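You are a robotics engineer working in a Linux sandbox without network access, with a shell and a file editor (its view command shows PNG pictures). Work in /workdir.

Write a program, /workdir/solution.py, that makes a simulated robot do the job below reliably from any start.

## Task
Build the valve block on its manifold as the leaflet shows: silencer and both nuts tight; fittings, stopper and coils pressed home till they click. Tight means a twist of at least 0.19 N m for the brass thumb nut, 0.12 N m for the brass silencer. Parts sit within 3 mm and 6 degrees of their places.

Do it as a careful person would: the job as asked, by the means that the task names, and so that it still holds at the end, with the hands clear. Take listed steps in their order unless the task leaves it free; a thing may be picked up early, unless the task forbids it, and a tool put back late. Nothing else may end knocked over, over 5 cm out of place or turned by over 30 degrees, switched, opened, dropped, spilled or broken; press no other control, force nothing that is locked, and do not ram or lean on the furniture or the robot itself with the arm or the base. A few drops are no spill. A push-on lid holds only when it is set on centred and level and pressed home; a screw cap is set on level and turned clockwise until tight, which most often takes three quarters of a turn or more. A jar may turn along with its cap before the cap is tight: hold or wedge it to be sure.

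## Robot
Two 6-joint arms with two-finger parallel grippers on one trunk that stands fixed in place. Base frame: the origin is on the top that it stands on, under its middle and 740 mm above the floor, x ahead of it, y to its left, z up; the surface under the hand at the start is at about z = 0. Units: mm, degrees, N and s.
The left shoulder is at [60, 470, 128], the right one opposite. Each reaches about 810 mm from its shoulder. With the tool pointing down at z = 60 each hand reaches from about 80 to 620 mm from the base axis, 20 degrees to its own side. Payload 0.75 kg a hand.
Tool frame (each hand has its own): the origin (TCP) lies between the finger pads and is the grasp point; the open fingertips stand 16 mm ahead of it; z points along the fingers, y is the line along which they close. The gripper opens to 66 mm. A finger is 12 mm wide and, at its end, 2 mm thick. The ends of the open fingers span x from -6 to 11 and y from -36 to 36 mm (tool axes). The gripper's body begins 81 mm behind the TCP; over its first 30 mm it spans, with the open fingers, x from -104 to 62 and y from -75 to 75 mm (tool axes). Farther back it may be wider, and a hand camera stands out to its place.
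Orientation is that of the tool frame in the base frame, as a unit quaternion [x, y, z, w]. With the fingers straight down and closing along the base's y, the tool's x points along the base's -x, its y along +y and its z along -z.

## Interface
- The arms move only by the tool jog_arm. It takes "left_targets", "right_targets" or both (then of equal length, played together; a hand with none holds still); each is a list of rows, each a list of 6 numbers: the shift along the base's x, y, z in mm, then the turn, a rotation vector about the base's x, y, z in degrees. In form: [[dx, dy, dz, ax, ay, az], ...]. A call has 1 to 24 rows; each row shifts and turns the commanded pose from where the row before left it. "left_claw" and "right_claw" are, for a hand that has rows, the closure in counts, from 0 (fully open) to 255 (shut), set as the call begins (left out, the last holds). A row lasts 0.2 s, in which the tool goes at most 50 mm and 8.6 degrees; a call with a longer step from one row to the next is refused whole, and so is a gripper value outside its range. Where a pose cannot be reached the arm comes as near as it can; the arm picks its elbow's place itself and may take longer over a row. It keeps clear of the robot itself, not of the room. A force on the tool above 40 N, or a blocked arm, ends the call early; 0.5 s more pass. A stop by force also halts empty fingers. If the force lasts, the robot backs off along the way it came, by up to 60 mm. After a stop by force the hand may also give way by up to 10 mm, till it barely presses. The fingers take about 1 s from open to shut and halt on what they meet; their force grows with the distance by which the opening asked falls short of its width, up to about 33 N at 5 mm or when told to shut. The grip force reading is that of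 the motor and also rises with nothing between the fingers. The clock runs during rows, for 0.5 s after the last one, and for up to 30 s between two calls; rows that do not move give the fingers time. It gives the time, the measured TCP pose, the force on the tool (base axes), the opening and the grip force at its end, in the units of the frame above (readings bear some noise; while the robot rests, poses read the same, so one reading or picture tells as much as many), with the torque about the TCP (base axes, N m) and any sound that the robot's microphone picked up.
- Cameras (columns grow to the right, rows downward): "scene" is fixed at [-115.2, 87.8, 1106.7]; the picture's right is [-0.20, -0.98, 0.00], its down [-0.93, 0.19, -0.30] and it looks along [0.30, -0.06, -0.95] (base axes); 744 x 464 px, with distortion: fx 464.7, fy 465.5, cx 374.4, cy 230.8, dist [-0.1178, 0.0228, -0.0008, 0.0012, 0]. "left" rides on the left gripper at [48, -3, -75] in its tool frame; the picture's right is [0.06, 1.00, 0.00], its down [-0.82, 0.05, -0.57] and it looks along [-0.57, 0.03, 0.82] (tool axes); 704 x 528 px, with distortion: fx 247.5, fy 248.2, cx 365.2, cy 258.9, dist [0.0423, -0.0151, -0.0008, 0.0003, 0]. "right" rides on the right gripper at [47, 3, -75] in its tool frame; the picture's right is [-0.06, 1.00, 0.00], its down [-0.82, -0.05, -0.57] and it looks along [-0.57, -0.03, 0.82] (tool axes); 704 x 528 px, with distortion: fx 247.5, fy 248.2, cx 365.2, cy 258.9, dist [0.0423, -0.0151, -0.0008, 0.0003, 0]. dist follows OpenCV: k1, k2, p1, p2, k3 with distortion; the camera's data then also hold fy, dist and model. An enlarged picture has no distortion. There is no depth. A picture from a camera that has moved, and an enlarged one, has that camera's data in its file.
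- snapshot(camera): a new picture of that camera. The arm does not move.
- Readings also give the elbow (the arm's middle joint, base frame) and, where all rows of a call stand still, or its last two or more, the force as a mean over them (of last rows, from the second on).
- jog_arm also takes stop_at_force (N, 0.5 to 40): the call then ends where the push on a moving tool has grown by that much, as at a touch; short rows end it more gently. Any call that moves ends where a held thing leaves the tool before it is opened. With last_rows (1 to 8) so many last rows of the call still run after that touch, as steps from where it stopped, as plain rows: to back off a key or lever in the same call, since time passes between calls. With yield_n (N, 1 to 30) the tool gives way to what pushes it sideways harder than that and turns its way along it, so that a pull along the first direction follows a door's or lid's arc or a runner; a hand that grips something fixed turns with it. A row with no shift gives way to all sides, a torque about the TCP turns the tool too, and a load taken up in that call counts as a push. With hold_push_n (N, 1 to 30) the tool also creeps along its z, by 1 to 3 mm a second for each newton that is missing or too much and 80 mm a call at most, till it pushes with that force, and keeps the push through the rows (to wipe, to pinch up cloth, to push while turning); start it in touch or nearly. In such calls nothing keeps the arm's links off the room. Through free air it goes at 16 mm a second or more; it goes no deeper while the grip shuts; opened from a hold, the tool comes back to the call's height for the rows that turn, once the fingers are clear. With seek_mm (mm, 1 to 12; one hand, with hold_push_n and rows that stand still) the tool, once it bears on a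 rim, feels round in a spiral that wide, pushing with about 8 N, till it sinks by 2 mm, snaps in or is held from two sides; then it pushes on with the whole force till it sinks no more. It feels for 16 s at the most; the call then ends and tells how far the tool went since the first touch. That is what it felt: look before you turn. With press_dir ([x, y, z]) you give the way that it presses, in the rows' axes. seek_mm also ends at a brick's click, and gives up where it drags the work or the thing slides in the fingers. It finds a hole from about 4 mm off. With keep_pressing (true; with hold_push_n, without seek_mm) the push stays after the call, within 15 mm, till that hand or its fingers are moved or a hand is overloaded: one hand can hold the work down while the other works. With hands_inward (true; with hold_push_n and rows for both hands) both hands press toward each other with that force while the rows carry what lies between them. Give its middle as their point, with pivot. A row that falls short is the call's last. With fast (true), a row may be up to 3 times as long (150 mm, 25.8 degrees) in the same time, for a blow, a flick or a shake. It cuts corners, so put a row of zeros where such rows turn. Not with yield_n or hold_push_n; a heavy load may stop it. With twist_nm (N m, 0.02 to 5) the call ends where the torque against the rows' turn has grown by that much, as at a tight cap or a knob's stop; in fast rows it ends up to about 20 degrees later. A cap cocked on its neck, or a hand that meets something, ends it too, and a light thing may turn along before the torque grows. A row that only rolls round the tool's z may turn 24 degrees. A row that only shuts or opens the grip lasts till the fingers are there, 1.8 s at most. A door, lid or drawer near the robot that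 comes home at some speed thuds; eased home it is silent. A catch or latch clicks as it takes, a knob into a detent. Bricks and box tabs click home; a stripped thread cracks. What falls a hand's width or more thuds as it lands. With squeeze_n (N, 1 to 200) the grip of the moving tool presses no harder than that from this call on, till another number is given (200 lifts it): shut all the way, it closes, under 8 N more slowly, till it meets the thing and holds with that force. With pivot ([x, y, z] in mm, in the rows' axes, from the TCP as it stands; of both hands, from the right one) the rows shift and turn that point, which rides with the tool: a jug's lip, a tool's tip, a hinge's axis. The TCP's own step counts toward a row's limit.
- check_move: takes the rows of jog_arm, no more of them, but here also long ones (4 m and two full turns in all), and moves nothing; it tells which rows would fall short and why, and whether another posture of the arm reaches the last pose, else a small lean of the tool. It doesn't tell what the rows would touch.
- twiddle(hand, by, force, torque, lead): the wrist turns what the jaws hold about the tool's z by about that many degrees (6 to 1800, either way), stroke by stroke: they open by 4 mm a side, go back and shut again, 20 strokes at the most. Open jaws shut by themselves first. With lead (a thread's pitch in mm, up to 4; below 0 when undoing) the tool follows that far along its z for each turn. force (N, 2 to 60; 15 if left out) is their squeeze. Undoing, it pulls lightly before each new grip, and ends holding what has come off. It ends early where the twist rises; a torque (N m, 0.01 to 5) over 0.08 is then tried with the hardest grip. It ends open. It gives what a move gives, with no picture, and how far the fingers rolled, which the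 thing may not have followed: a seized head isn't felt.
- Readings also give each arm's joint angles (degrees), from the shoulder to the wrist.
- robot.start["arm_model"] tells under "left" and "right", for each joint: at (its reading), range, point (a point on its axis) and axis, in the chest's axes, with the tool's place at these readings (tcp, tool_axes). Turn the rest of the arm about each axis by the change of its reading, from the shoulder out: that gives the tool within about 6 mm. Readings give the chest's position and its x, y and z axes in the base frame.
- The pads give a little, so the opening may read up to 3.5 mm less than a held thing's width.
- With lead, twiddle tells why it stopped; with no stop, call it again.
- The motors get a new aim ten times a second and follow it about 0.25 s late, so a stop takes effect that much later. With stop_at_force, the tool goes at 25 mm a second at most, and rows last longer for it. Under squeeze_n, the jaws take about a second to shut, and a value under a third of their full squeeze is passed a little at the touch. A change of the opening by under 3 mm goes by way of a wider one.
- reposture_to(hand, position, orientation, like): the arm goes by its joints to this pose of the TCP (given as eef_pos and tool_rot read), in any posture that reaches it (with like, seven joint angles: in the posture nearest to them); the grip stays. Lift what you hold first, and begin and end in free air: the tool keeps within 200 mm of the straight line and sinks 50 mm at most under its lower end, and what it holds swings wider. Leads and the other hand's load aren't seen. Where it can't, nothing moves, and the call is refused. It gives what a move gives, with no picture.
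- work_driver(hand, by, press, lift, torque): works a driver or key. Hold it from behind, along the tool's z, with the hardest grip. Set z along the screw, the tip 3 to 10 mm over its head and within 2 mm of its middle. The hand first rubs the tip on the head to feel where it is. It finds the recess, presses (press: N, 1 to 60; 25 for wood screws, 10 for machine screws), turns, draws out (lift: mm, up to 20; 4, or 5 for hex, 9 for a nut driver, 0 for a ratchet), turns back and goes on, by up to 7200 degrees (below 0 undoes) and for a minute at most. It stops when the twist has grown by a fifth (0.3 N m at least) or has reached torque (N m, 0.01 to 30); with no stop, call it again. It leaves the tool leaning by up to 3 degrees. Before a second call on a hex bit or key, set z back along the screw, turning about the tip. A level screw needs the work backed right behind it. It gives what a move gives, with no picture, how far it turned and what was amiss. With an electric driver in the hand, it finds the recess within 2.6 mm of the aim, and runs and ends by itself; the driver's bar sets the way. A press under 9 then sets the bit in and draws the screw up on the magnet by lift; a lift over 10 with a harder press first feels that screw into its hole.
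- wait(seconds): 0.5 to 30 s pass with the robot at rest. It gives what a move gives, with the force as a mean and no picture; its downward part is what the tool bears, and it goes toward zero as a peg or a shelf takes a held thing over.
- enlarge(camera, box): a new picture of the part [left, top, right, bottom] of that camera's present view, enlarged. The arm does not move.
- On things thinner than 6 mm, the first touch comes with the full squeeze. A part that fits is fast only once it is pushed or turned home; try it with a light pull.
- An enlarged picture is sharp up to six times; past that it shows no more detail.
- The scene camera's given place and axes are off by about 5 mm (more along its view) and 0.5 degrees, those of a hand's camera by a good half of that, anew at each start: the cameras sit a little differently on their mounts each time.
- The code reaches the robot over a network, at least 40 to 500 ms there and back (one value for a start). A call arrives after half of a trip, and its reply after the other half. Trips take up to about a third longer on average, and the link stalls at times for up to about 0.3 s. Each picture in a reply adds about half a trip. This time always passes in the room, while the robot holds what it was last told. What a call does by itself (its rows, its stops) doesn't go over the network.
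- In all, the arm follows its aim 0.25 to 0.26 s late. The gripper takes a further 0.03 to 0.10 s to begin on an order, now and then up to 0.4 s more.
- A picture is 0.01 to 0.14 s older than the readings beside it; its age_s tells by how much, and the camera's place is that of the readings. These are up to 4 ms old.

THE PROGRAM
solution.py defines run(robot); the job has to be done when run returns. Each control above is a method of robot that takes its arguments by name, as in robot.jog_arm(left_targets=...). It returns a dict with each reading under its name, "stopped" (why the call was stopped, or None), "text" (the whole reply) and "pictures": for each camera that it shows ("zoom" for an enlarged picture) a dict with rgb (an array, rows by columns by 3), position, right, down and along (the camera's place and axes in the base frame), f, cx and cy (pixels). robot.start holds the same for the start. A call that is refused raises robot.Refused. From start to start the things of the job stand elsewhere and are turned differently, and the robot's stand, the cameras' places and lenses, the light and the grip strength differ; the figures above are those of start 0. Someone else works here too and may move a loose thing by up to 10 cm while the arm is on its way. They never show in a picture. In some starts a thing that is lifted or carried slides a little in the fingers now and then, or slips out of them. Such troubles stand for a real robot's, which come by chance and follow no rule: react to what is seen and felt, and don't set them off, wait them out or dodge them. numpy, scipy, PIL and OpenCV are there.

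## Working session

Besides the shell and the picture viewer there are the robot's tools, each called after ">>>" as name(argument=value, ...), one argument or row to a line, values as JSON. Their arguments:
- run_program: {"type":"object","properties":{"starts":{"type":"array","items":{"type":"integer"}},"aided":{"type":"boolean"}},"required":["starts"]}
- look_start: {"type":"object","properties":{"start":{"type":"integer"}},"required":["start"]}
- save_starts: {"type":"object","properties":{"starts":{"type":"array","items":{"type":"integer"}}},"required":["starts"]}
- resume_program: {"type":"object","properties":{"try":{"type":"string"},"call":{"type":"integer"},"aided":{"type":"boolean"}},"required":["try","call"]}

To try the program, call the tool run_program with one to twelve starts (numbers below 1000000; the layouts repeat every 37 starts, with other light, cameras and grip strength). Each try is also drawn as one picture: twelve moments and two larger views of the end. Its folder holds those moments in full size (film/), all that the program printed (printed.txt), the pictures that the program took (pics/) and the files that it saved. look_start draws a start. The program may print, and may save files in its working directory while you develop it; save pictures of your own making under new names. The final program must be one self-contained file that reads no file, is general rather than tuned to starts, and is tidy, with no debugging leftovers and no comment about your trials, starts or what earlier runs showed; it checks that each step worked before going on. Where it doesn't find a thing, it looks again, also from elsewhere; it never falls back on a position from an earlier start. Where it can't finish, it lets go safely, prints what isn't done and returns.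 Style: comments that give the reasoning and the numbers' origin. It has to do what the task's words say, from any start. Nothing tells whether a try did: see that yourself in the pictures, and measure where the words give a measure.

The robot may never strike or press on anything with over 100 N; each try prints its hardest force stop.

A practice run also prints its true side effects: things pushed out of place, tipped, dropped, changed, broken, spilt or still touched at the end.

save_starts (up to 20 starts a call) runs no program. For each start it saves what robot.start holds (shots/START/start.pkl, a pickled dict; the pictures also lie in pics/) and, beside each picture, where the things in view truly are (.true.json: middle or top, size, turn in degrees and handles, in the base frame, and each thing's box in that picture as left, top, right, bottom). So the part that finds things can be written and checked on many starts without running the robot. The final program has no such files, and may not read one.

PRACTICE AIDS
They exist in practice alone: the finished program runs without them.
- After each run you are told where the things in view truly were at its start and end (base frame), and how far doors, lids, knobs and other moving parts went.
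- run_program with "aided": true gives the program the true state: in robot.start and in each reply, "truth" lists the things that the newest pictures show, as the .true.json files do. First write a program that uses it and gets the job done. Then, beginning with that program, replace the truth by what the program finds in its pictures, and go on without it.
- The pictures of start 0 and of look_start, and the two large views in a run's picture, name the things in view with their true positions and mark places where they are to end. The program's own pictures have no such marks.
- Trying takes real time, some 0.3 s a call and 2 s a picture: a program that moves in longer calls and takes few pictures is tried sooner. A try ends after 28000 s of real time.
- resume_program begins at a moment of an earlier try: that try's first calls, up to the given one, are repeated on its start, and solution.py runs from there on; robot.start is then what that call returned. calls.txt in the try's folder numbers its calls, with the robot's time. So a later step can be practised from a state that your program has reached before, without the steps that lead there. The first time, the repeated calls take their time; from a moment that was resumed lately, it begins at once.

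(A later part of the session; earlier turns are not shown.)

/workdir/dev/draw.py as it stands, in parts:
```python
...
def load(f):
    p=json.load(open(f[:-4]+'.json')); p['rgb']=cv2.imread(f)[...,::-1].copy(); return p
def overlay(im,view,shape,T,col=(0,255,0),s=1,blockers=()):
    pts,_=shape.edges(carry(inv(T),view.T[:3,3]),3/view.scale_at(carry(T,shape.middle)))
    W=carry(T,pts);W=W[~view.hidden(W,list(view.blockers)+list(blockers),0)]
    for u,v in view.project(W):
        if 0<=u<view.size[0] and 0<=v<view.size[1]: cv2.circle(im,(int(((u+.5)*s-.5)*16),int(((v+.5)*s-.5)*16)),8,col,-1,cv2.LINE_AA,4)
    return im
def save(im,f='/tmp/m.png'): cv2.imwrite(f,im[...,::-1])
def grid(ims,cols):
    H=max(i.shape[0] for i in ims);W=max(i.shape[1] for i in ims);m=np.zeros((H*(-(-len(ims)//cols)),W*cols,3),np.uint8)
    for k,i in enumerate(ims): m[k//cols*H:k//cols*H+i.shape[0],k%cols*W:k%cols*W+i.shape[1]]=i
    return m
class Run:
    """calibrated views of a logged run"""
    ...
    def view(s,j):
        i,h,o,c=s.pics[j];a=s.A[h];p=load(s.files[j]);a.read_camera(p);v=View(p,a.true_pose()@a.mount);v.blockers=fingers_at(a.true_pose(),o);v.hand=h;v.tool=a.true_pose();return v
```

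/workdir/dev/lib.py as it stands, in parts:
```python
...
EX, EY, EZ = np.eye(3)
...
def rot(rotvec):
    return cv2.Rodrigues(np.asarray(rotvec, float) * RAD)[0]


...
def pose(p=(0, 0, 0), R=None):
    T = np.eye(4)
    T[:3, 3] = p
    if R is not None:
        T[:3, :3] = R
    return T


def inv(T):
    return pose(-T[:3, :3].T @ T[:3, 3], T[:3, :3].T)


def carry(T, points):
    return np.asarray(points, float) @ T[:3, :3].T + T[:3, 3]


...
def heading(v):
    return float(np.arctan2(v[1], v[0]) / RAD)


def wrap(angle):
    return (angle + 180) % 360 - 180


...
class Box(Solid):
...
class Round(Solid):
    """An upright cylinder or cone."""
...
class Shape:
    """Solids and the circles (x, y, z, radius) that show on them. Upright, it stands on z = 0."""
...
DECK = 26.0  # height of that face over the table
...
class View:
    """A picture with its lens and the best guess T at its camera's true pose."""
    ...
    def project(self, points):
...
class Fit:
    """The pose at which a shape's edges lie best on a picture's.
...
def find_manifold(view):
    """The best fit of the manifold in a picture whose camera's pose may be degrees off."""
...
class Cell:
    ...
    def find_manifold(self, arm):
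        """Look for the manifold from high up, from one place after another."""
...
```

View /tmp/m.png

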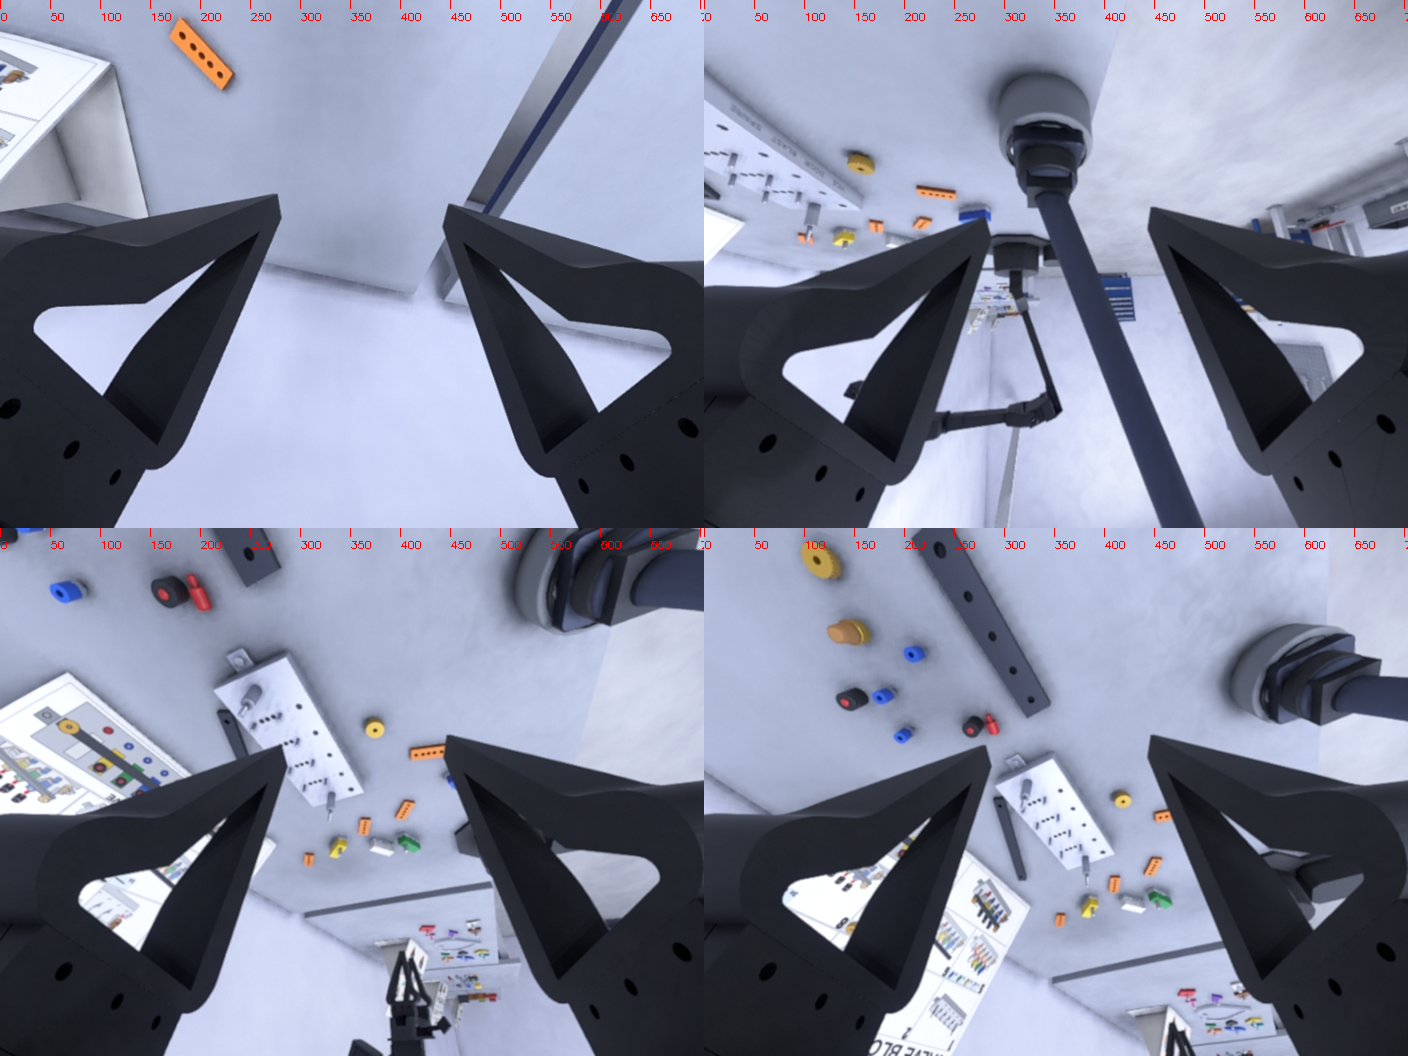

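```bash
cd /workdir/dev && cat > e21.py <<'E'
from draw import *
import collections
S=collections.defaultdict(list);bgs=[]
for s in range(37):
  for cam in ('left','right'):
    f=f'/workdir/shots/{s}/pics/000_{cam}.png';im=cv2.imread(f)[...,::-1].astype(np.float32)
    for o in json.load(open(f[:-4]+'.true.json'))['things']:
        l,t,r,b=o['box']
        if b>195 or t<2 or l<2 or r>700 or min(r-l,b-t)<8: continue
        big=im[max(t-25,0):b+25,max(l-25,0):r+25].reshape(-1,3);bg=np.median(big,0);bgs.append(bg)
        c=im[t:b+1,l:r+1]/bg;hsv=cv2.cvtColor(c.astype(np.float32),cv2.COLOR_RGB2HSV).reshape(-1,3)
        n=o['name']
        if 'black' in n or 'strap' in n:
            v=hsv[:,2];S[n].append((np.percentile(v,5),np.percentile(v,15),np.percentile(v,40)))
            if 'coil' in n:
                m=hsv[(hsv[:,1]>.35)&(hsv[:,2]>.4)]
                if len(m)>3: S['dot'].append((np.median(wrap(m[:,0])),np.median(m[:,1]),np.median(m[:,2])))
        elif 'white' in n: v=c.min(-1);S[n].append((np.percentile(v,95),np.percentile(v,80),np.percentile(v,65)))
        else:
            m=hsv[(hsv[:,1]>.25)&(hsv[:,2]>.3)]
            if len(m)>10: S[n].append((np.median(m[:,0]),np.median(m[:,1]),np.median(m[:,2]),len(m)/len(hsv)))
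for n,v in S.items(): print(n,len(v),*[np.percentile(np.array(v)[:,k],(0,10,50,90,100)) for k in range(len(v[0]))])
b=np.array(bgs);print('bg',np.percentile(b.mean(1),(0,10,50,90,100)),np.percentile(b[:,0]/b[:,1],(0,10,50,90,100)),np.percentile(b[:,2]/b[:,1],(0,10,50,90,100)))
# the leaflet relative to the manifold
BOARD=Shape([Box((-1,0),(-210,210),(0,297))]);lean=pose((0,0,7),rot(EY*30))
for s in range(37):
    st=pickle.load(open(f'/workdir/shots/{s}/start.pkl','rb'));v=View(st['pictures']['scene']);F=find_manifold(v)
    if F.support<.5: continue
    M=pose((*F.T[:2,3],0))
    fits=[Fit(v,BOARD,M@pose((dx,dy,0))@lean,(14,14,2,.3,.5,3),pivot=inv(lean)) for dx in (170,200,230) for dy in (-60,-20,20,60)]
    G=max(fits,key=lambda f:f.support);print(s,'%.2f %.2f'%(F.support,G.support),M[:2,3].round(),(G.T[:2,3]-M[:2,3]).round(),round(heading(G.T[:3,1])-90))
E
python3 e21.py
```

```text
Traceback (most recent call last):
  File "/workdir/dev/e21.py", line 8, in <module>
    l,t,r,b=o['box']
            ~^^^^^^^
KeyError: 'box'
```

```bash
cd /workdir/dev && sed -i "s/        l,t,r,b=o\['box'\]/        l,t,r,b=o.get('box',(0,0,0,0))/" e21.py && python3 e21.py
```

```text
orange seal plate 64 [22.08 23.21 24.98 26.96 35.66] [0.39 0.53 0.64 0.72 0.76] [1.13 1.31 1.43 1.47 1.54] [0.36 0.42 0.52 0.81 0.93]
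green valve 7 [129.78 130.49 131.66 132.97 133.24] [0.39 0.4  0.44 0.48 0.5 ] [0.88 0.91 1.05 1.08 1.08] [0.37 0.39 0.43 0.68 0.74]
white blanking block 17 [1.2  1.27 1.44 1.59 1.67] [1.19 1.27 1.42 1.57 1.65] [1.   1.02 1.24 1.45 1.59]
black coil 55 [0.17 0.19 0.23 0.35 0.44] [0.22 0.24 0.29 0.4  0.48] [0.34 0.36 0.41 0.49 0.57]
dot 55 [-4.52 -1.05 -0.18  0.48  0.95] [0.51 0.53 0.56 0.58 0.62] [0.8  0.83 0.95 1.14 1.29]
blue air fitting 40 [222.45 222.85 223.57 224.41 225.02] [0.44 0.54 0.65 0.69 0.72] [0.82 0.92 1.04 1.15 1.35] [0.31 0.47 0.56 0.63 0.71]
brass thumb nut 24 [39.25 39.5  40.19 42.87 55.54] [0.43 0.62 0.64 0.66 0.66] [0.94 0.99 1.19 1.47 1.8 ] [0.68 0.68 0.71 0.78 0.8 ]
yellow valve 15 [47.63 48.02 48.63 51.23 52.02] [0.5  0.54 0.61 0.68 0.7 ] [1.25 1.28 1.38 1.47 1.49] [0.38 0.4  0.56 0.75 0.87]
blue valve 16 [217.18 222.18 224.16 225.18 225.79] [0.47 0.47 0.54 0.61 0.66] [0.99 1.02 1.14 1.23 1.26] [0.36 0.37 0.49 0.63 0.78]
clamping strap 2 [0.46 0.49 0.58 0.68 0.7 ] [0.52 0.54 0.64 0.74 0.77] [0.64 0.66 0.76 0.85 0.87]
bg [ 89.   117.97 147.33 183.47 238.67] [0.91 0.95 1.   1.06 1.16] [0.99 1.03 1.09 1.16 1.23]
0 0.89 0.80 [359.  76.] [199.  17.] -1
1 0.86 0.98 [310. -63.] [191. -10.] 3
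2 0.84 0.85 [317. -24.] [212.  -9.] 4
3 0.82 0.87 [312. -76.] [205.  36.] 1
4 0.91 0.80 [302. -71.] [185.  -9.] -1
5 0.82 0.99 [ 359. -110.] [189. -49.] 5
6 0.80 0.91 [323. -18.] [220.  22.] 1
7 0.90 0.71 [260.  -8.] [198.  68.] 2
8 0.83 0.84 [308.  20.] [193.   4.] -2
9 0.82 0.77 [ 374. -123.] [204.  56.] 1
12 0.80 0.81 [261. -27.] [208.  -8.] 5
14 0.91 0.78 [262.  84.] [181. -41.] -3
15 0.82 0.92 [360.  -6.] [190.  -1.] 0
16 0.91 0.97 [307. -14.] [190.   5.] -1
17 0.79 0.74 [266.  80.] [204.  21.] 1
18 0.83 0.77 [304.  34.] [199.  -7.] 2
19 0.93 0.91 [257.  34.] [202. -38.] 0
20 0.76 0.79 [362. -30.] [215. -16.] -3
21 0.85 0.97 [360.  84.] [191. -63.] 5
22 0.86 0.61 [354.  79.] [163.  88.] -2
23 0.75 0.82 [310.  39.] [208.   9.] 0
24 0.80 1.00 [365. -14.] [207.  53.] -1
25 0.74 0.64 [ 355. -124.] [212. -35.] -2
26 0.71 0.83 [313.  30.] [192.  14.] 2
30 0.85 0.70 [258. -18.] [199. -50.] 4
31 0.74 0.71 [ 254. -106.] [200.   4.] -3
33 0.80 0.87 [314.  22.] [203.  39.] 0
35 0.87 0.90 [ 373. -118.] [207.  47.] 3
36 0.81 0.90 [310. -67.] [197.  13.] -2
```

```bash
cd /workdir && head -12 runs/015_start111/printed.txt | cut -c1-520; head -6 runs/015_start74/printed.txt | cut -c1-420; cd dev; cat > e22.py <<'E'
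from draw import *
R=Run('008_start0');M=R.M.copy();M[2,3]=DECK
RACK=Shape([Box((-19,19),(-96,96),(0,16))],[(0,y,16,4.2) for y in (-76,-38,0,38,76)])
T=pose((280,-195,0));ims=[]
for j in (0,8,23,22):
    v=R.view(j);F=Fit(v,RACK,T,(4,4,3,.1,.1,2));print(F.support,F.change)
    im=cv2.resize(v.rgb,None,fx=3,fy=3,interpolation=cv2.INTER_CUBIC);overlay(im,v,RACK,F.T,s=3)
    u,w=(v.project(carry(T,RACK.middle))*3).astype(int);ims.append(im[max(w-250,0):max(w-250,0)+500,max(u-400,0):max(u-400,0)+800])
POLE=Shape([Round(58,(0,95))]);P2=Shape([Round(24,(0,600))]);
for j in (16,24,28,36):
    v=R.view(j);im=v.rgb.copy();overlay(im,v,POLE,np.eye(4));overlay(im,v,P2,pose((0,0,95),rot(EY*-17)),(255,0,0));ims.append(im[:500])
save(cv2.resize(grid(ims,4),None,fx=.6,fy=.6,interpolation=cv2.INTER_AREA))
E
python3 e22.py
```

```text
== strap left lean 0 w 18 call 35
in hand 0.96 [-0.85  0.14 -0.48  0.08 -0.25 -0.06] 18.0
manifold 0.89 [ 0.46  0.11  0.71  0.03 -0.03  0.03]
T0 hover [ 1.42  0.71 27.21] drop [ 2.86  1.   22.85] push [ 2.86  1.09 22.86  0.25  0.    0.02] t 106
    (-0.4 -0.2|2.6 0.9 22.5) (-0.6 -0.4|1.8 0.8 22.1) (-0.5 -0.1|-0.7 0.4 21.7) (0.4 -0.7|2.4 -3.8 20.8) (1.1 -0.5|1.0 -1.6 21.3) (-0.3 1.7|-1.7 3.1 22.5) (-1.0 -0.4|-0.4 -0.1 21.6) (1.1 -0.1|-0.4 -1.5 15.8) leash 3.5 [-1.24  0.23] END [-0.44 -1.47 15.81 -0.79  4.1   1.41] []
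  press 8 [-0.19 -1.14 14.88 -0.54  4.17  1.4 ] [-8.8 12.1  2.3] 18.0 []
  press 8 [-0.16 -1.17 14.8  -0.55  4.16  1.4 ] [-0.7  1.2  7.3] 18.0 []
  press 8 [-0.07 -1.17 14.79 -0.55  4.15  1.41] [-0.6  1.1  7.7] 18.0 []
  press 8 [-0.07 -1.17 14.79 -0.55  4.15  1.41] [-3.1  5.2  6.6] 18.0 []
  press 8 [-0.07 -1.17 14.79 -0.55  4.15  1.41] [-3.6  5.3  5. ] 18.0 []
  press 8 [ 0.02 -1.16 14.79 -0.56  4.14  1.41] [-2.5  4.8  6.4] 18.0 []
relax [-0.08 -0.75 15.35 -0.41  4.21  1.4 ] [-7.   9.6 -6.4]
== strap left lean 0 w 18 call 35
in hand 0.94 [-0.7   3.32 -1.25  0.05 -0.06 -0.59] 17.6
manifold 0.96 [0.51 0.2  0.24 0.01 0.06 0.03]
T0 hover [ 1.19  1.48 27.09] drop [ 1.56  1.42 24.02] push [ 1.56  1.42 24.02  0.62  0.18 -0.05] t 109
    (-0.9 -1.0|1.5 1.3 23.7) (-0.3 -0.4|1.3 1.1 23.3) (-0.5 -0.6|0.7 -0.6 22.5) (-0.6 0.2|-1.2 -0.6 22.2) (0.5 1.2|-1.6 -1.0 16.3) leash 6.0 [-0.59 -0.24] END [-1.6  -1.   16.26 -0.21  2.29  0.56] []
  press 8 [-1.97 -0.8  11.45  0.02  2.42  0.74] [ 0.2 -1.  -0.1] 17.6 []
0.6973684210526315 [ 0.53 -2.62 -3.86  0.01 -0.01  0.02]
0.5235294117647059 [-0.62  0.46 -1.21  0.   -0.02 -0.09]
0.7450980392156863 [-0.67  0.54 -6.18  0.   -0.01 -0.2 ]
0.6514285714285715 [-4.14  3.33 -5.27  0.   -0.01 -0.46]
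```

View /tmp/m.png

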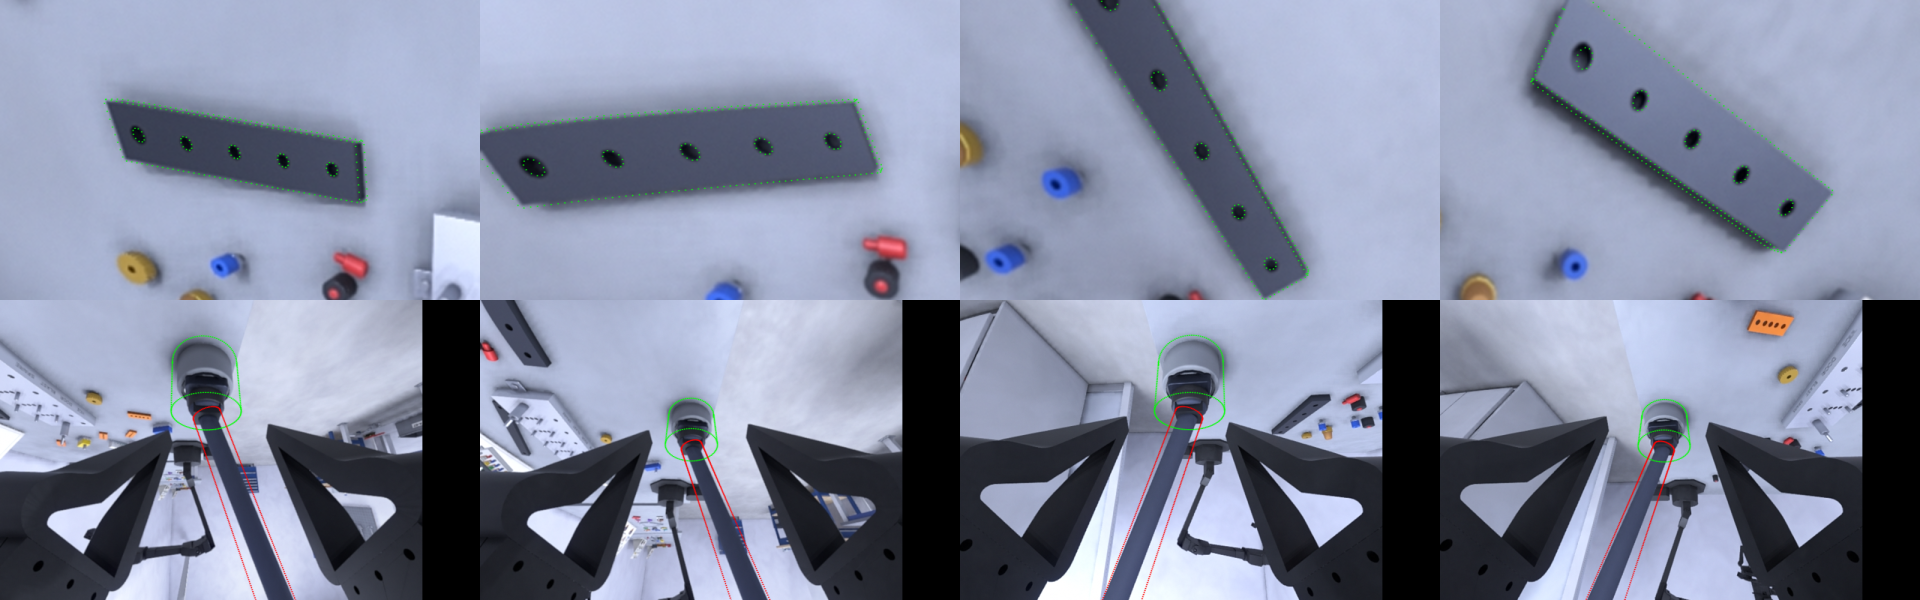

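```bash
cd /workdir && wc -l src/* dev/*.py tools/* && cat src/a_geometry.py src/b_arm.py
```

```text
    98 src/a_geometry.py
   230 src/b_arm.py
   190 src/c_shapes.py
   229 src/d_vision.py
   217 src/e_cell.py
    68 src/f_plan.py
    47 dev/base0.py
    11 dev/devtools.py
    30 dev/draw.py
    10 dev/e1.py
    13 dev/e10.py
    13 dev/e11.py
    11 dev/e12.py
    22 dev/e13.py
     5 dev/e14.py
     9 dev/e15.py
    14 dev/e16.py
     7 dev/e17.py
    17 dev/e18.py
     9 dev/e19.py
    10 dev/e2.py
    12 dev/e20.py
    31 dev/e21.py
    12 dev/e22.py
    28 dev/e3.py
    12 dev/e4.py
    15 dev/e5.py
    26 dev/e6.py
    26 dev/e7.py
    32 dev/e8.py
    15 dev/e9.py
    32 dev/geo0.py
  1032 dev/lib.py
    65 dev/v0.py
    29 dev/x1.py
    20 dev/x2.py
    36 dev/x3.py
    29 dev/x4.py
    70 dev/x5.py
    83 dev/x6.py
   116 dev/x7.py
   126 dev/x8.py
     5 tools/build.py
    15 tools/mont.py
    21 tools/topview.py
  3148 total
import itertools

import cv2
import numpy as np
from scipy.ndimage import maximum_filter1d
from scipy.optimize import least_squares
from scipy.spatial import ConvexHull

# ----------------------------------------------------------------------------------------------
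# Geometry. Lengths are mm, angles degrees; a pose is a 4x4 matrix.
# ----------------------------------------------------------------------------------------------

RAD = np.pi / 180
EX, EY, EZ = np.eye(3)
DOWN = np.diag([-1.0, 1.0, -1.0])  # the tool pointing straight down, closing along the base's y


class Trouble(Exception):
    """A step did not work; the message says what was seen or felt."""


def vec(*values):
    return np.array(values, float)


def norm(v):
    return float(np.linalg.norm(v))


def unit(v):
    return v / np.maximum(np.linalg.norm(v, axis=-1, keepdims=True), 1e-9)


def rot(rotvec):
    return cv2.Rodrigues(np.asarray(rotvec, float) * RAD)[0]


def turn_of(R):
    return cv2.Rodrigues(np.ascontiguousarray(R[:3, :3]))[0].ravel() / RAD


def quat_matrix(q):
    x, y, z, w = unit(np.asarray(q, float))
    K = np.array([[0, -z, y], [z, 0, -x], [-y, x, 0]])
    return np.eye(3) + 2 * w * K + 2 * K @ K


def pose(p=(0, 0, 0), R=None):
    T = np.eye(4)
    T[:3, 3] = p
    if R is not None:
        T[:3, :3] = R
    return T


def inv(T):
    return pose(-T[:3, :3].T @ T[:3, 3], T[:3, :3].T)


def carry(T, points):
    return np.asarray(points, float) @ T[:3, :3].T + T[:3, 3]


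def shifted(T, shift):
    return pose(T[:3, 3] + shift, T[:3, :3])


def altered(T, change):
    """T after a shift and a turn about its own origin, both given along its own axes."""
    return T @ pose(change[:3], rot(change[3:]))


def change_between(A, B):
    """The change for which altered(A, change) is B."""
    D = inv(A) @ B
    return np.r_[D[:3, 3], turn_of(D)]


def step_between(A, B):
    """The shift and turn from A to B along the outer frame's axes, as in a row of jog_arm."""
    return np.r_[B[:3, 3] - A[:3, 3], turn_of(B[:3, :3] @ A[:3, :3].T)]


def angle_between(a, b):
    return float(np.arccos(np.clip(unit(a) @ unit(b), -1, 1)) / RAD)


def swing(a, b):
    """The smallest rotation that takes direction a to direction b."""
    return rot(unit(np.cross(a, b)) * angle_between(a, b))


def heading(v):
    return float(np.arctan2(v[1], v[0]) / RAD)


def wrap(angle):
    return (angle + 180) % 360 - 180


# ----------------------------------------------------------------------------------------------
# The arms
# ----------------------------------------------------------------------------------------------

# The joints are waist, shoulder, elbow, forearm roll, wrist pitch and wrist roll. Each acts as a
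# spring with dry friction. These figures were measured by comparing commands with readings.
STICK = vec(0.27, 0.54, 0.43, 0.17, 0.14, 0.29)  # degrees by which a moving joint trails
SOFTNESS = vec(0.3, 0.24, 0.29, 1.5, 1.5, 2.0)  # degrees a joint yields per N m
SAG = vec(0.75, 0.53, 0.57) / 300  # degrees per mm of level upper arm / forearm / forearm (elbow)
FLEX = vec(0.0, 0.0, 0.0) / 300  # the same for the bending that the motors do not read
OPEN = 66.0  # the gripper's full opening
TIP = 16.0  # the fingertips stand this far ahead of the TCP


class Chain:
    """Kinematics of an arm with a spherical wrist. Each link lies along its own x axis."""

    AXES = (2, 1, 1, 0, 1, 0)
    TOOL = np.array([[0.0, 0, 1], [0, 1, 0], [-1, 0, 0]])

    def __init__(self, start, hand):
        model = start["arm_model"][hand]
        chest = pose(start["chest position"], np.transpose(start["chest axes"]))
        real = [0, 1, 3, 4, 5, 6]  # the model's third joint is a dummy
        points = carry(chest, model["point"])[real]
        axes = (np.array(model["axis"]) @ chest[:3, :3].T)[real]
        self.first = chest @ pose(model["tcp"], rot(turn_of(np.transpose(model["tool_axes"]))))
        self.shoulder = points[1]
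        self.upper, self.fore = norm(points[2] - points[1]), norm(points[4] - points[2])
        self.palm = norm(self.first[:3, 3] - points[4])
        self.start = self.solve(self.first)
        self.sign = np.sign((self.forward(self.start)[2] * axes).sum(1))
        self.real, self.at = real, np.array(model["at"])[real]
        ends = self.start[:, None] + self.sign[:, None] * (np.array(model["range"])[real] - self.at[:, None])
        self.low, self.high = ends.min(1), ends.max(1)

    def from_readings(self, angles):
        return self.start + self.sign * (np.array(angles)[self.real] - self.at)

    def forward(self, q):
        """The tool's pose, and a point on each joint's axis and that axis."""
        R, p, points, axes = np.eye(3), self.shoulder, [], []
        for axis, angle, length in zip(self.AXES, q, (0, self.upper, self.fore, 0, 0, self.palm)):
            points.append(p)
            axes.append(R[:, axis])
            R = R @ rot(np.eye(3)[axis] * angle)
            p = p + R[:, 0] * length
        return pose(p, R @ self.TOOL), np.array(points), np.array(axes)

    def jacobian(self, q, point=None):
        """Shift (mm) of a point that rides with the tool, and the tool's turn, per joint degree."""
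        T, points, axes = self.forward(q)
        point = T[:3, 3] if point is None else point
        return np.vstack([np.cross(axes, point - points).T * RAD, axes.T])

    def solve(self, T):
        """The elbow-up joint angles for a tool pose, or None beyond the arm's length."""
        wrist = T[:3, 3] - self.palm * T[:3, 2] - self.shoulder
        span = norm(wrist)
        if not abs(self.upper - self.fore) + 1 < span < self.upper + self.fore:
            return None
        waist = heading(wrist)
        lift = np.arccos((self.upper ** 2 + span ** 2 - self.fore ** 2) / (2 * self.upper * span)) / RAD
        shoulder = -np.arcsin(wrist[2] / span) / RAD - lift
        elbow = np.arccos((span ** 2 - self.upper ** 2 - self.fore ** 2) / (2 * self.upper * self.fore)) / RAD
        W = (rot(EZ * waist) @ rot(EY * (shoulder + elbow))).T @ T[:3, :3] @ self.TOOL.T
        return vec(waist, shoulder, elbow, np.arctan2(W[1, 0], -W[2, 0]) / RAD,
                   np.arccos(np.clip(W[0, 0], -1, 1)) / RAD, np.arctan2(W[0, 1], W[0, 2]) / RAD)

    def droop(self, q, rates):
        """What gravity does to shoulder and elbow: it grows with the links' level lengths."""
        upper, fore = self.upper * np.cos(q[1] * RAD), self.fore * np.cos((q[1] + q[2]) * RAD)
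        return vec(0, rates[0] * upper + rates[1] * fore, rates[2] * fore, 0, 0, 0)


class Arm:
    """One arm, moved by its joints so that friction, sag and the motors' offsets are made up for.

    q is what the motors read; aim is what they are told. The true pose is that of q + offset.
    """

    def __init__(self, robot, hand):
        self.robot, self.hand = robot, hand
        self.side = 1 if hand == "left" else -1
        self.chain = Chain(robot.start, hand)
        self.offset = np.zeros(6)
        self.given_mount = inv(self.chain.first) @ camera_pose(robot.start["pictures"][hand])
        self.mount = self.given_mount.copy()
        self.q = self.chain.start.copy()
        self.aim = self.q - self.chain.droop(self.q, SAG)
        self.reply = robot.start
        self.opening = OPEN
        self.claw = 0
        self.sounds = []
        self.held, self.hold = None, None  # the part in the fingers, and its pose in the tool's frame

    # What the readings say

    def true_pose(self, q=None, offset=None):
        q = self.q if q is None else q
        offset = self.offset if offset is None else offset
        return self.chain.forward(q + offset + self.chain.droop(q, FLEX))[0]

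    def joints_for(self, T):
        """The readings at which the tool is truly at T, or None."""
        q = self.chain.solve(T)
        return None if q is None else q - self.offset - self.chain.droop(q, FLEX)

    def margin(self, q):
        """Degrees to the nearest joint limit; a nearly straight elbow or wrist counts as one."""
        if q is None:
            return -1.0
        return min((q - self.chain.low).min(), (self.chain.high - q).min(), q[2] - 14, q[4] - 12)

    def read(self, reply):
        """Blend joint angles and tool pose, each rounded in its own way, into one reading."""
        self.reply = reply
        q = self.chain.from_readings(reply[self.hand + "_joint angles"])
        told = pose(reply[self.hand + "_eef_pos"], quat_matrix(reply[self.hand + "_tool_rot"]))
        weight = 1 / vec(0.06, 0.06, 0.06, 0.04, 0.04, 0.04)
        A = np.vstack([self.chain.jacobian(q) * weight[:, None], np.eye(6) / 0.03])
        b = np.r_[step_between(self.chain.forward(q)[0], told) * weight, np.zeros(6)]
        self.q = q + np.linalg.lstsq(A, b, rcond=None)[0]
        self.opening = reply[self.hand + "_opening"]
        self.force = np.array(reply[self.hand + "_wrist_force"])
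        self.torque = np.array(reply[self.hand + "_ft_torque"])

    def read_camera(self, picture):
        """A picture tells where the arm has crept to since the last reading."""
        self.q = self.chain.solve(camera_pose(picture) @ inv(self.given_mount))

    def load(self):
        """The solids that the hand holds, with their poses in the tool's frame."""
        return [(solid, self.hold) for solid in self.held.shape.solids] if self.held else []

    def find_aim(self):
        """After a call that moved the aim by itself, get it back from the motors' torques."""
        _, points, axes = self.chain.forward(self.q)
        torques = np.r_[np.cross(axes, points[4] - points)[:3] @ self.force / 1000, axes[3:] @ self.torque]
        self.aim = self.q - self.chain.droop(self.q, SAG) - SOFTNESS * torques

    # Motion

    def rest_aim(self, q):
        """The aim under which the joints bear no friction at q, and so do not creep."""
        return q - self.chain.droop(q, SAG)

    def push_aim(self, q, force, point=None):
        """The extra aim that makes the tool exert this force at a point, and no torque there."""
        return SOFTNESS * (self.chain.jacobian(q, point)[:3].T @ force) / RAD / 1000

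    def send(self, aims, **options):
        """Play joint aims, one a row; steps too long for one row are split."""
        rows, before = [], self.aim
        for aim in aims:
            whole = step_between(self.chain.forward(before)[0], self.chain.forward(aim)[0])
            count = int(max(norm(whole[:3]) / 44, norm(whole[3:]) / 7.8)) + 1  # limits: 50 mm, 8.6 deg
            stops = [self.chain.forward(before + (aim - before) * k / count)[0] for k in range(count + 1)]
            rows += [[round(float(v), 3) for v in step_between(a, b)] for a, b in zip(stops, stops[1:])]
            before = aim
        self.aim = before
        calls = -(-len(rows) // 24)
        for part in np.array_split(np.arange(len(rows)), calls):
            self.read(self.robot.jog_arm(**{self.hand + "_targets": [rows[i] for i in part],
                                            self.hand + "_claw": self.claw}, **options))
            if self.reply["stopped"] or "out of reach" in self.reply["text"]:
                self.find_aim()
                return False
        return True

    def follow(self, path, **options):
        """Go through joint readings in free air. Each joint is led by as much as it will trail."""
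        aims, before, lead = [], self.q, np.zeros(6)
        for q in path:
            lead = np.where(abs(q - before) > 0.02, np.sign(q - before), lead)
            aims.append(self.rest_aim(q) + STICK * lead)
            before = q
        start, goal = self.q, path[-1]
        done = self.send(aims + [aims[-1], self.rest_aim(goal)], **options)
        if done:  # a joint that slid a good way shows how far the aim is from what it is taken for
            self.aim = self.aim + 0.4 * (self.q - goal) * (abs(goal - start) > 1.0)
        return done

    def sweep(self, start, goal, pace=40.0):
        """Joint readings from start to goal, pace mm (or 7 degrees) apart."""
        whole = step_between(self.true_pose(start), self.true_pose(goal))
        count = int(np.ceil(max(norm(whole[:3]) / pace, norm(whole[3:]) / 7, abs(goal - start).max() / 10)))
        return [start + (goal - start) * (k + 1) / count for k in range(count)] or [goal]

    def line(self, T, pace=40.0, start=None):
        """Joint readings along a straight line to the true pose T."""
        start = self.true_pose() if start is None else start
        whole = step_between(start, T)
        count = int(max(norm(whole[:3]) / pace, norm(whole[3:]) / 7)) + 1
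        path = [self.joints_for(pose(start[:3, 3] + whole[:3] * k / count, rot(whole[3:] * k / count) @ start[:3, :3]))
                for k in range(1, count + 1)]
        if any(q is None for q in path):
            raise Trouble("a straight move leaves the arm's reach")
        return path

    def trim(self, point, goal, within=0.3, tries=4):
        """Bring a point of the tool (tool axes) over goal with the light wrist joints alone.

        The big joints stick and then jump by a millimetre or two; the wrist's steps are a third of
        that, and a millimetre costs only 0.3 degrees of lean.
        """
        for attempt in range(tries + 1):
            here = carry(self.true_pose(), point)
            miss = (goal - here)[:2]
            if norm(miss) <= within or attempt == tries:
                return norm(miss)
            J = self.chain.jacobian(self.q + self.offset, here)
            step = np.zeros(6)
            step[3:] = np.linalg.solve(np.vstack([J[:2, 3:], J[5, 3:]]), np.r_[miss, 0])
            step[abs(step) < 0.04] = 0
            self.follow([self.q + step])

    def set_claw(self, opening):
        self.claw = int(round(np.clip(255 * (1 - opening / OPEN), 0, 255)))

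    def grip(self, opening, rows=1, **options):
        self.set_claw(opening)
        return self.send([self.aim] * rows, **options)


def camera_pose(picture):
    axes = np.transpose([picture["right"], picture["down"], picture["along"]])
    return pose(picture["position"], rot(turn_of(axes)))
```

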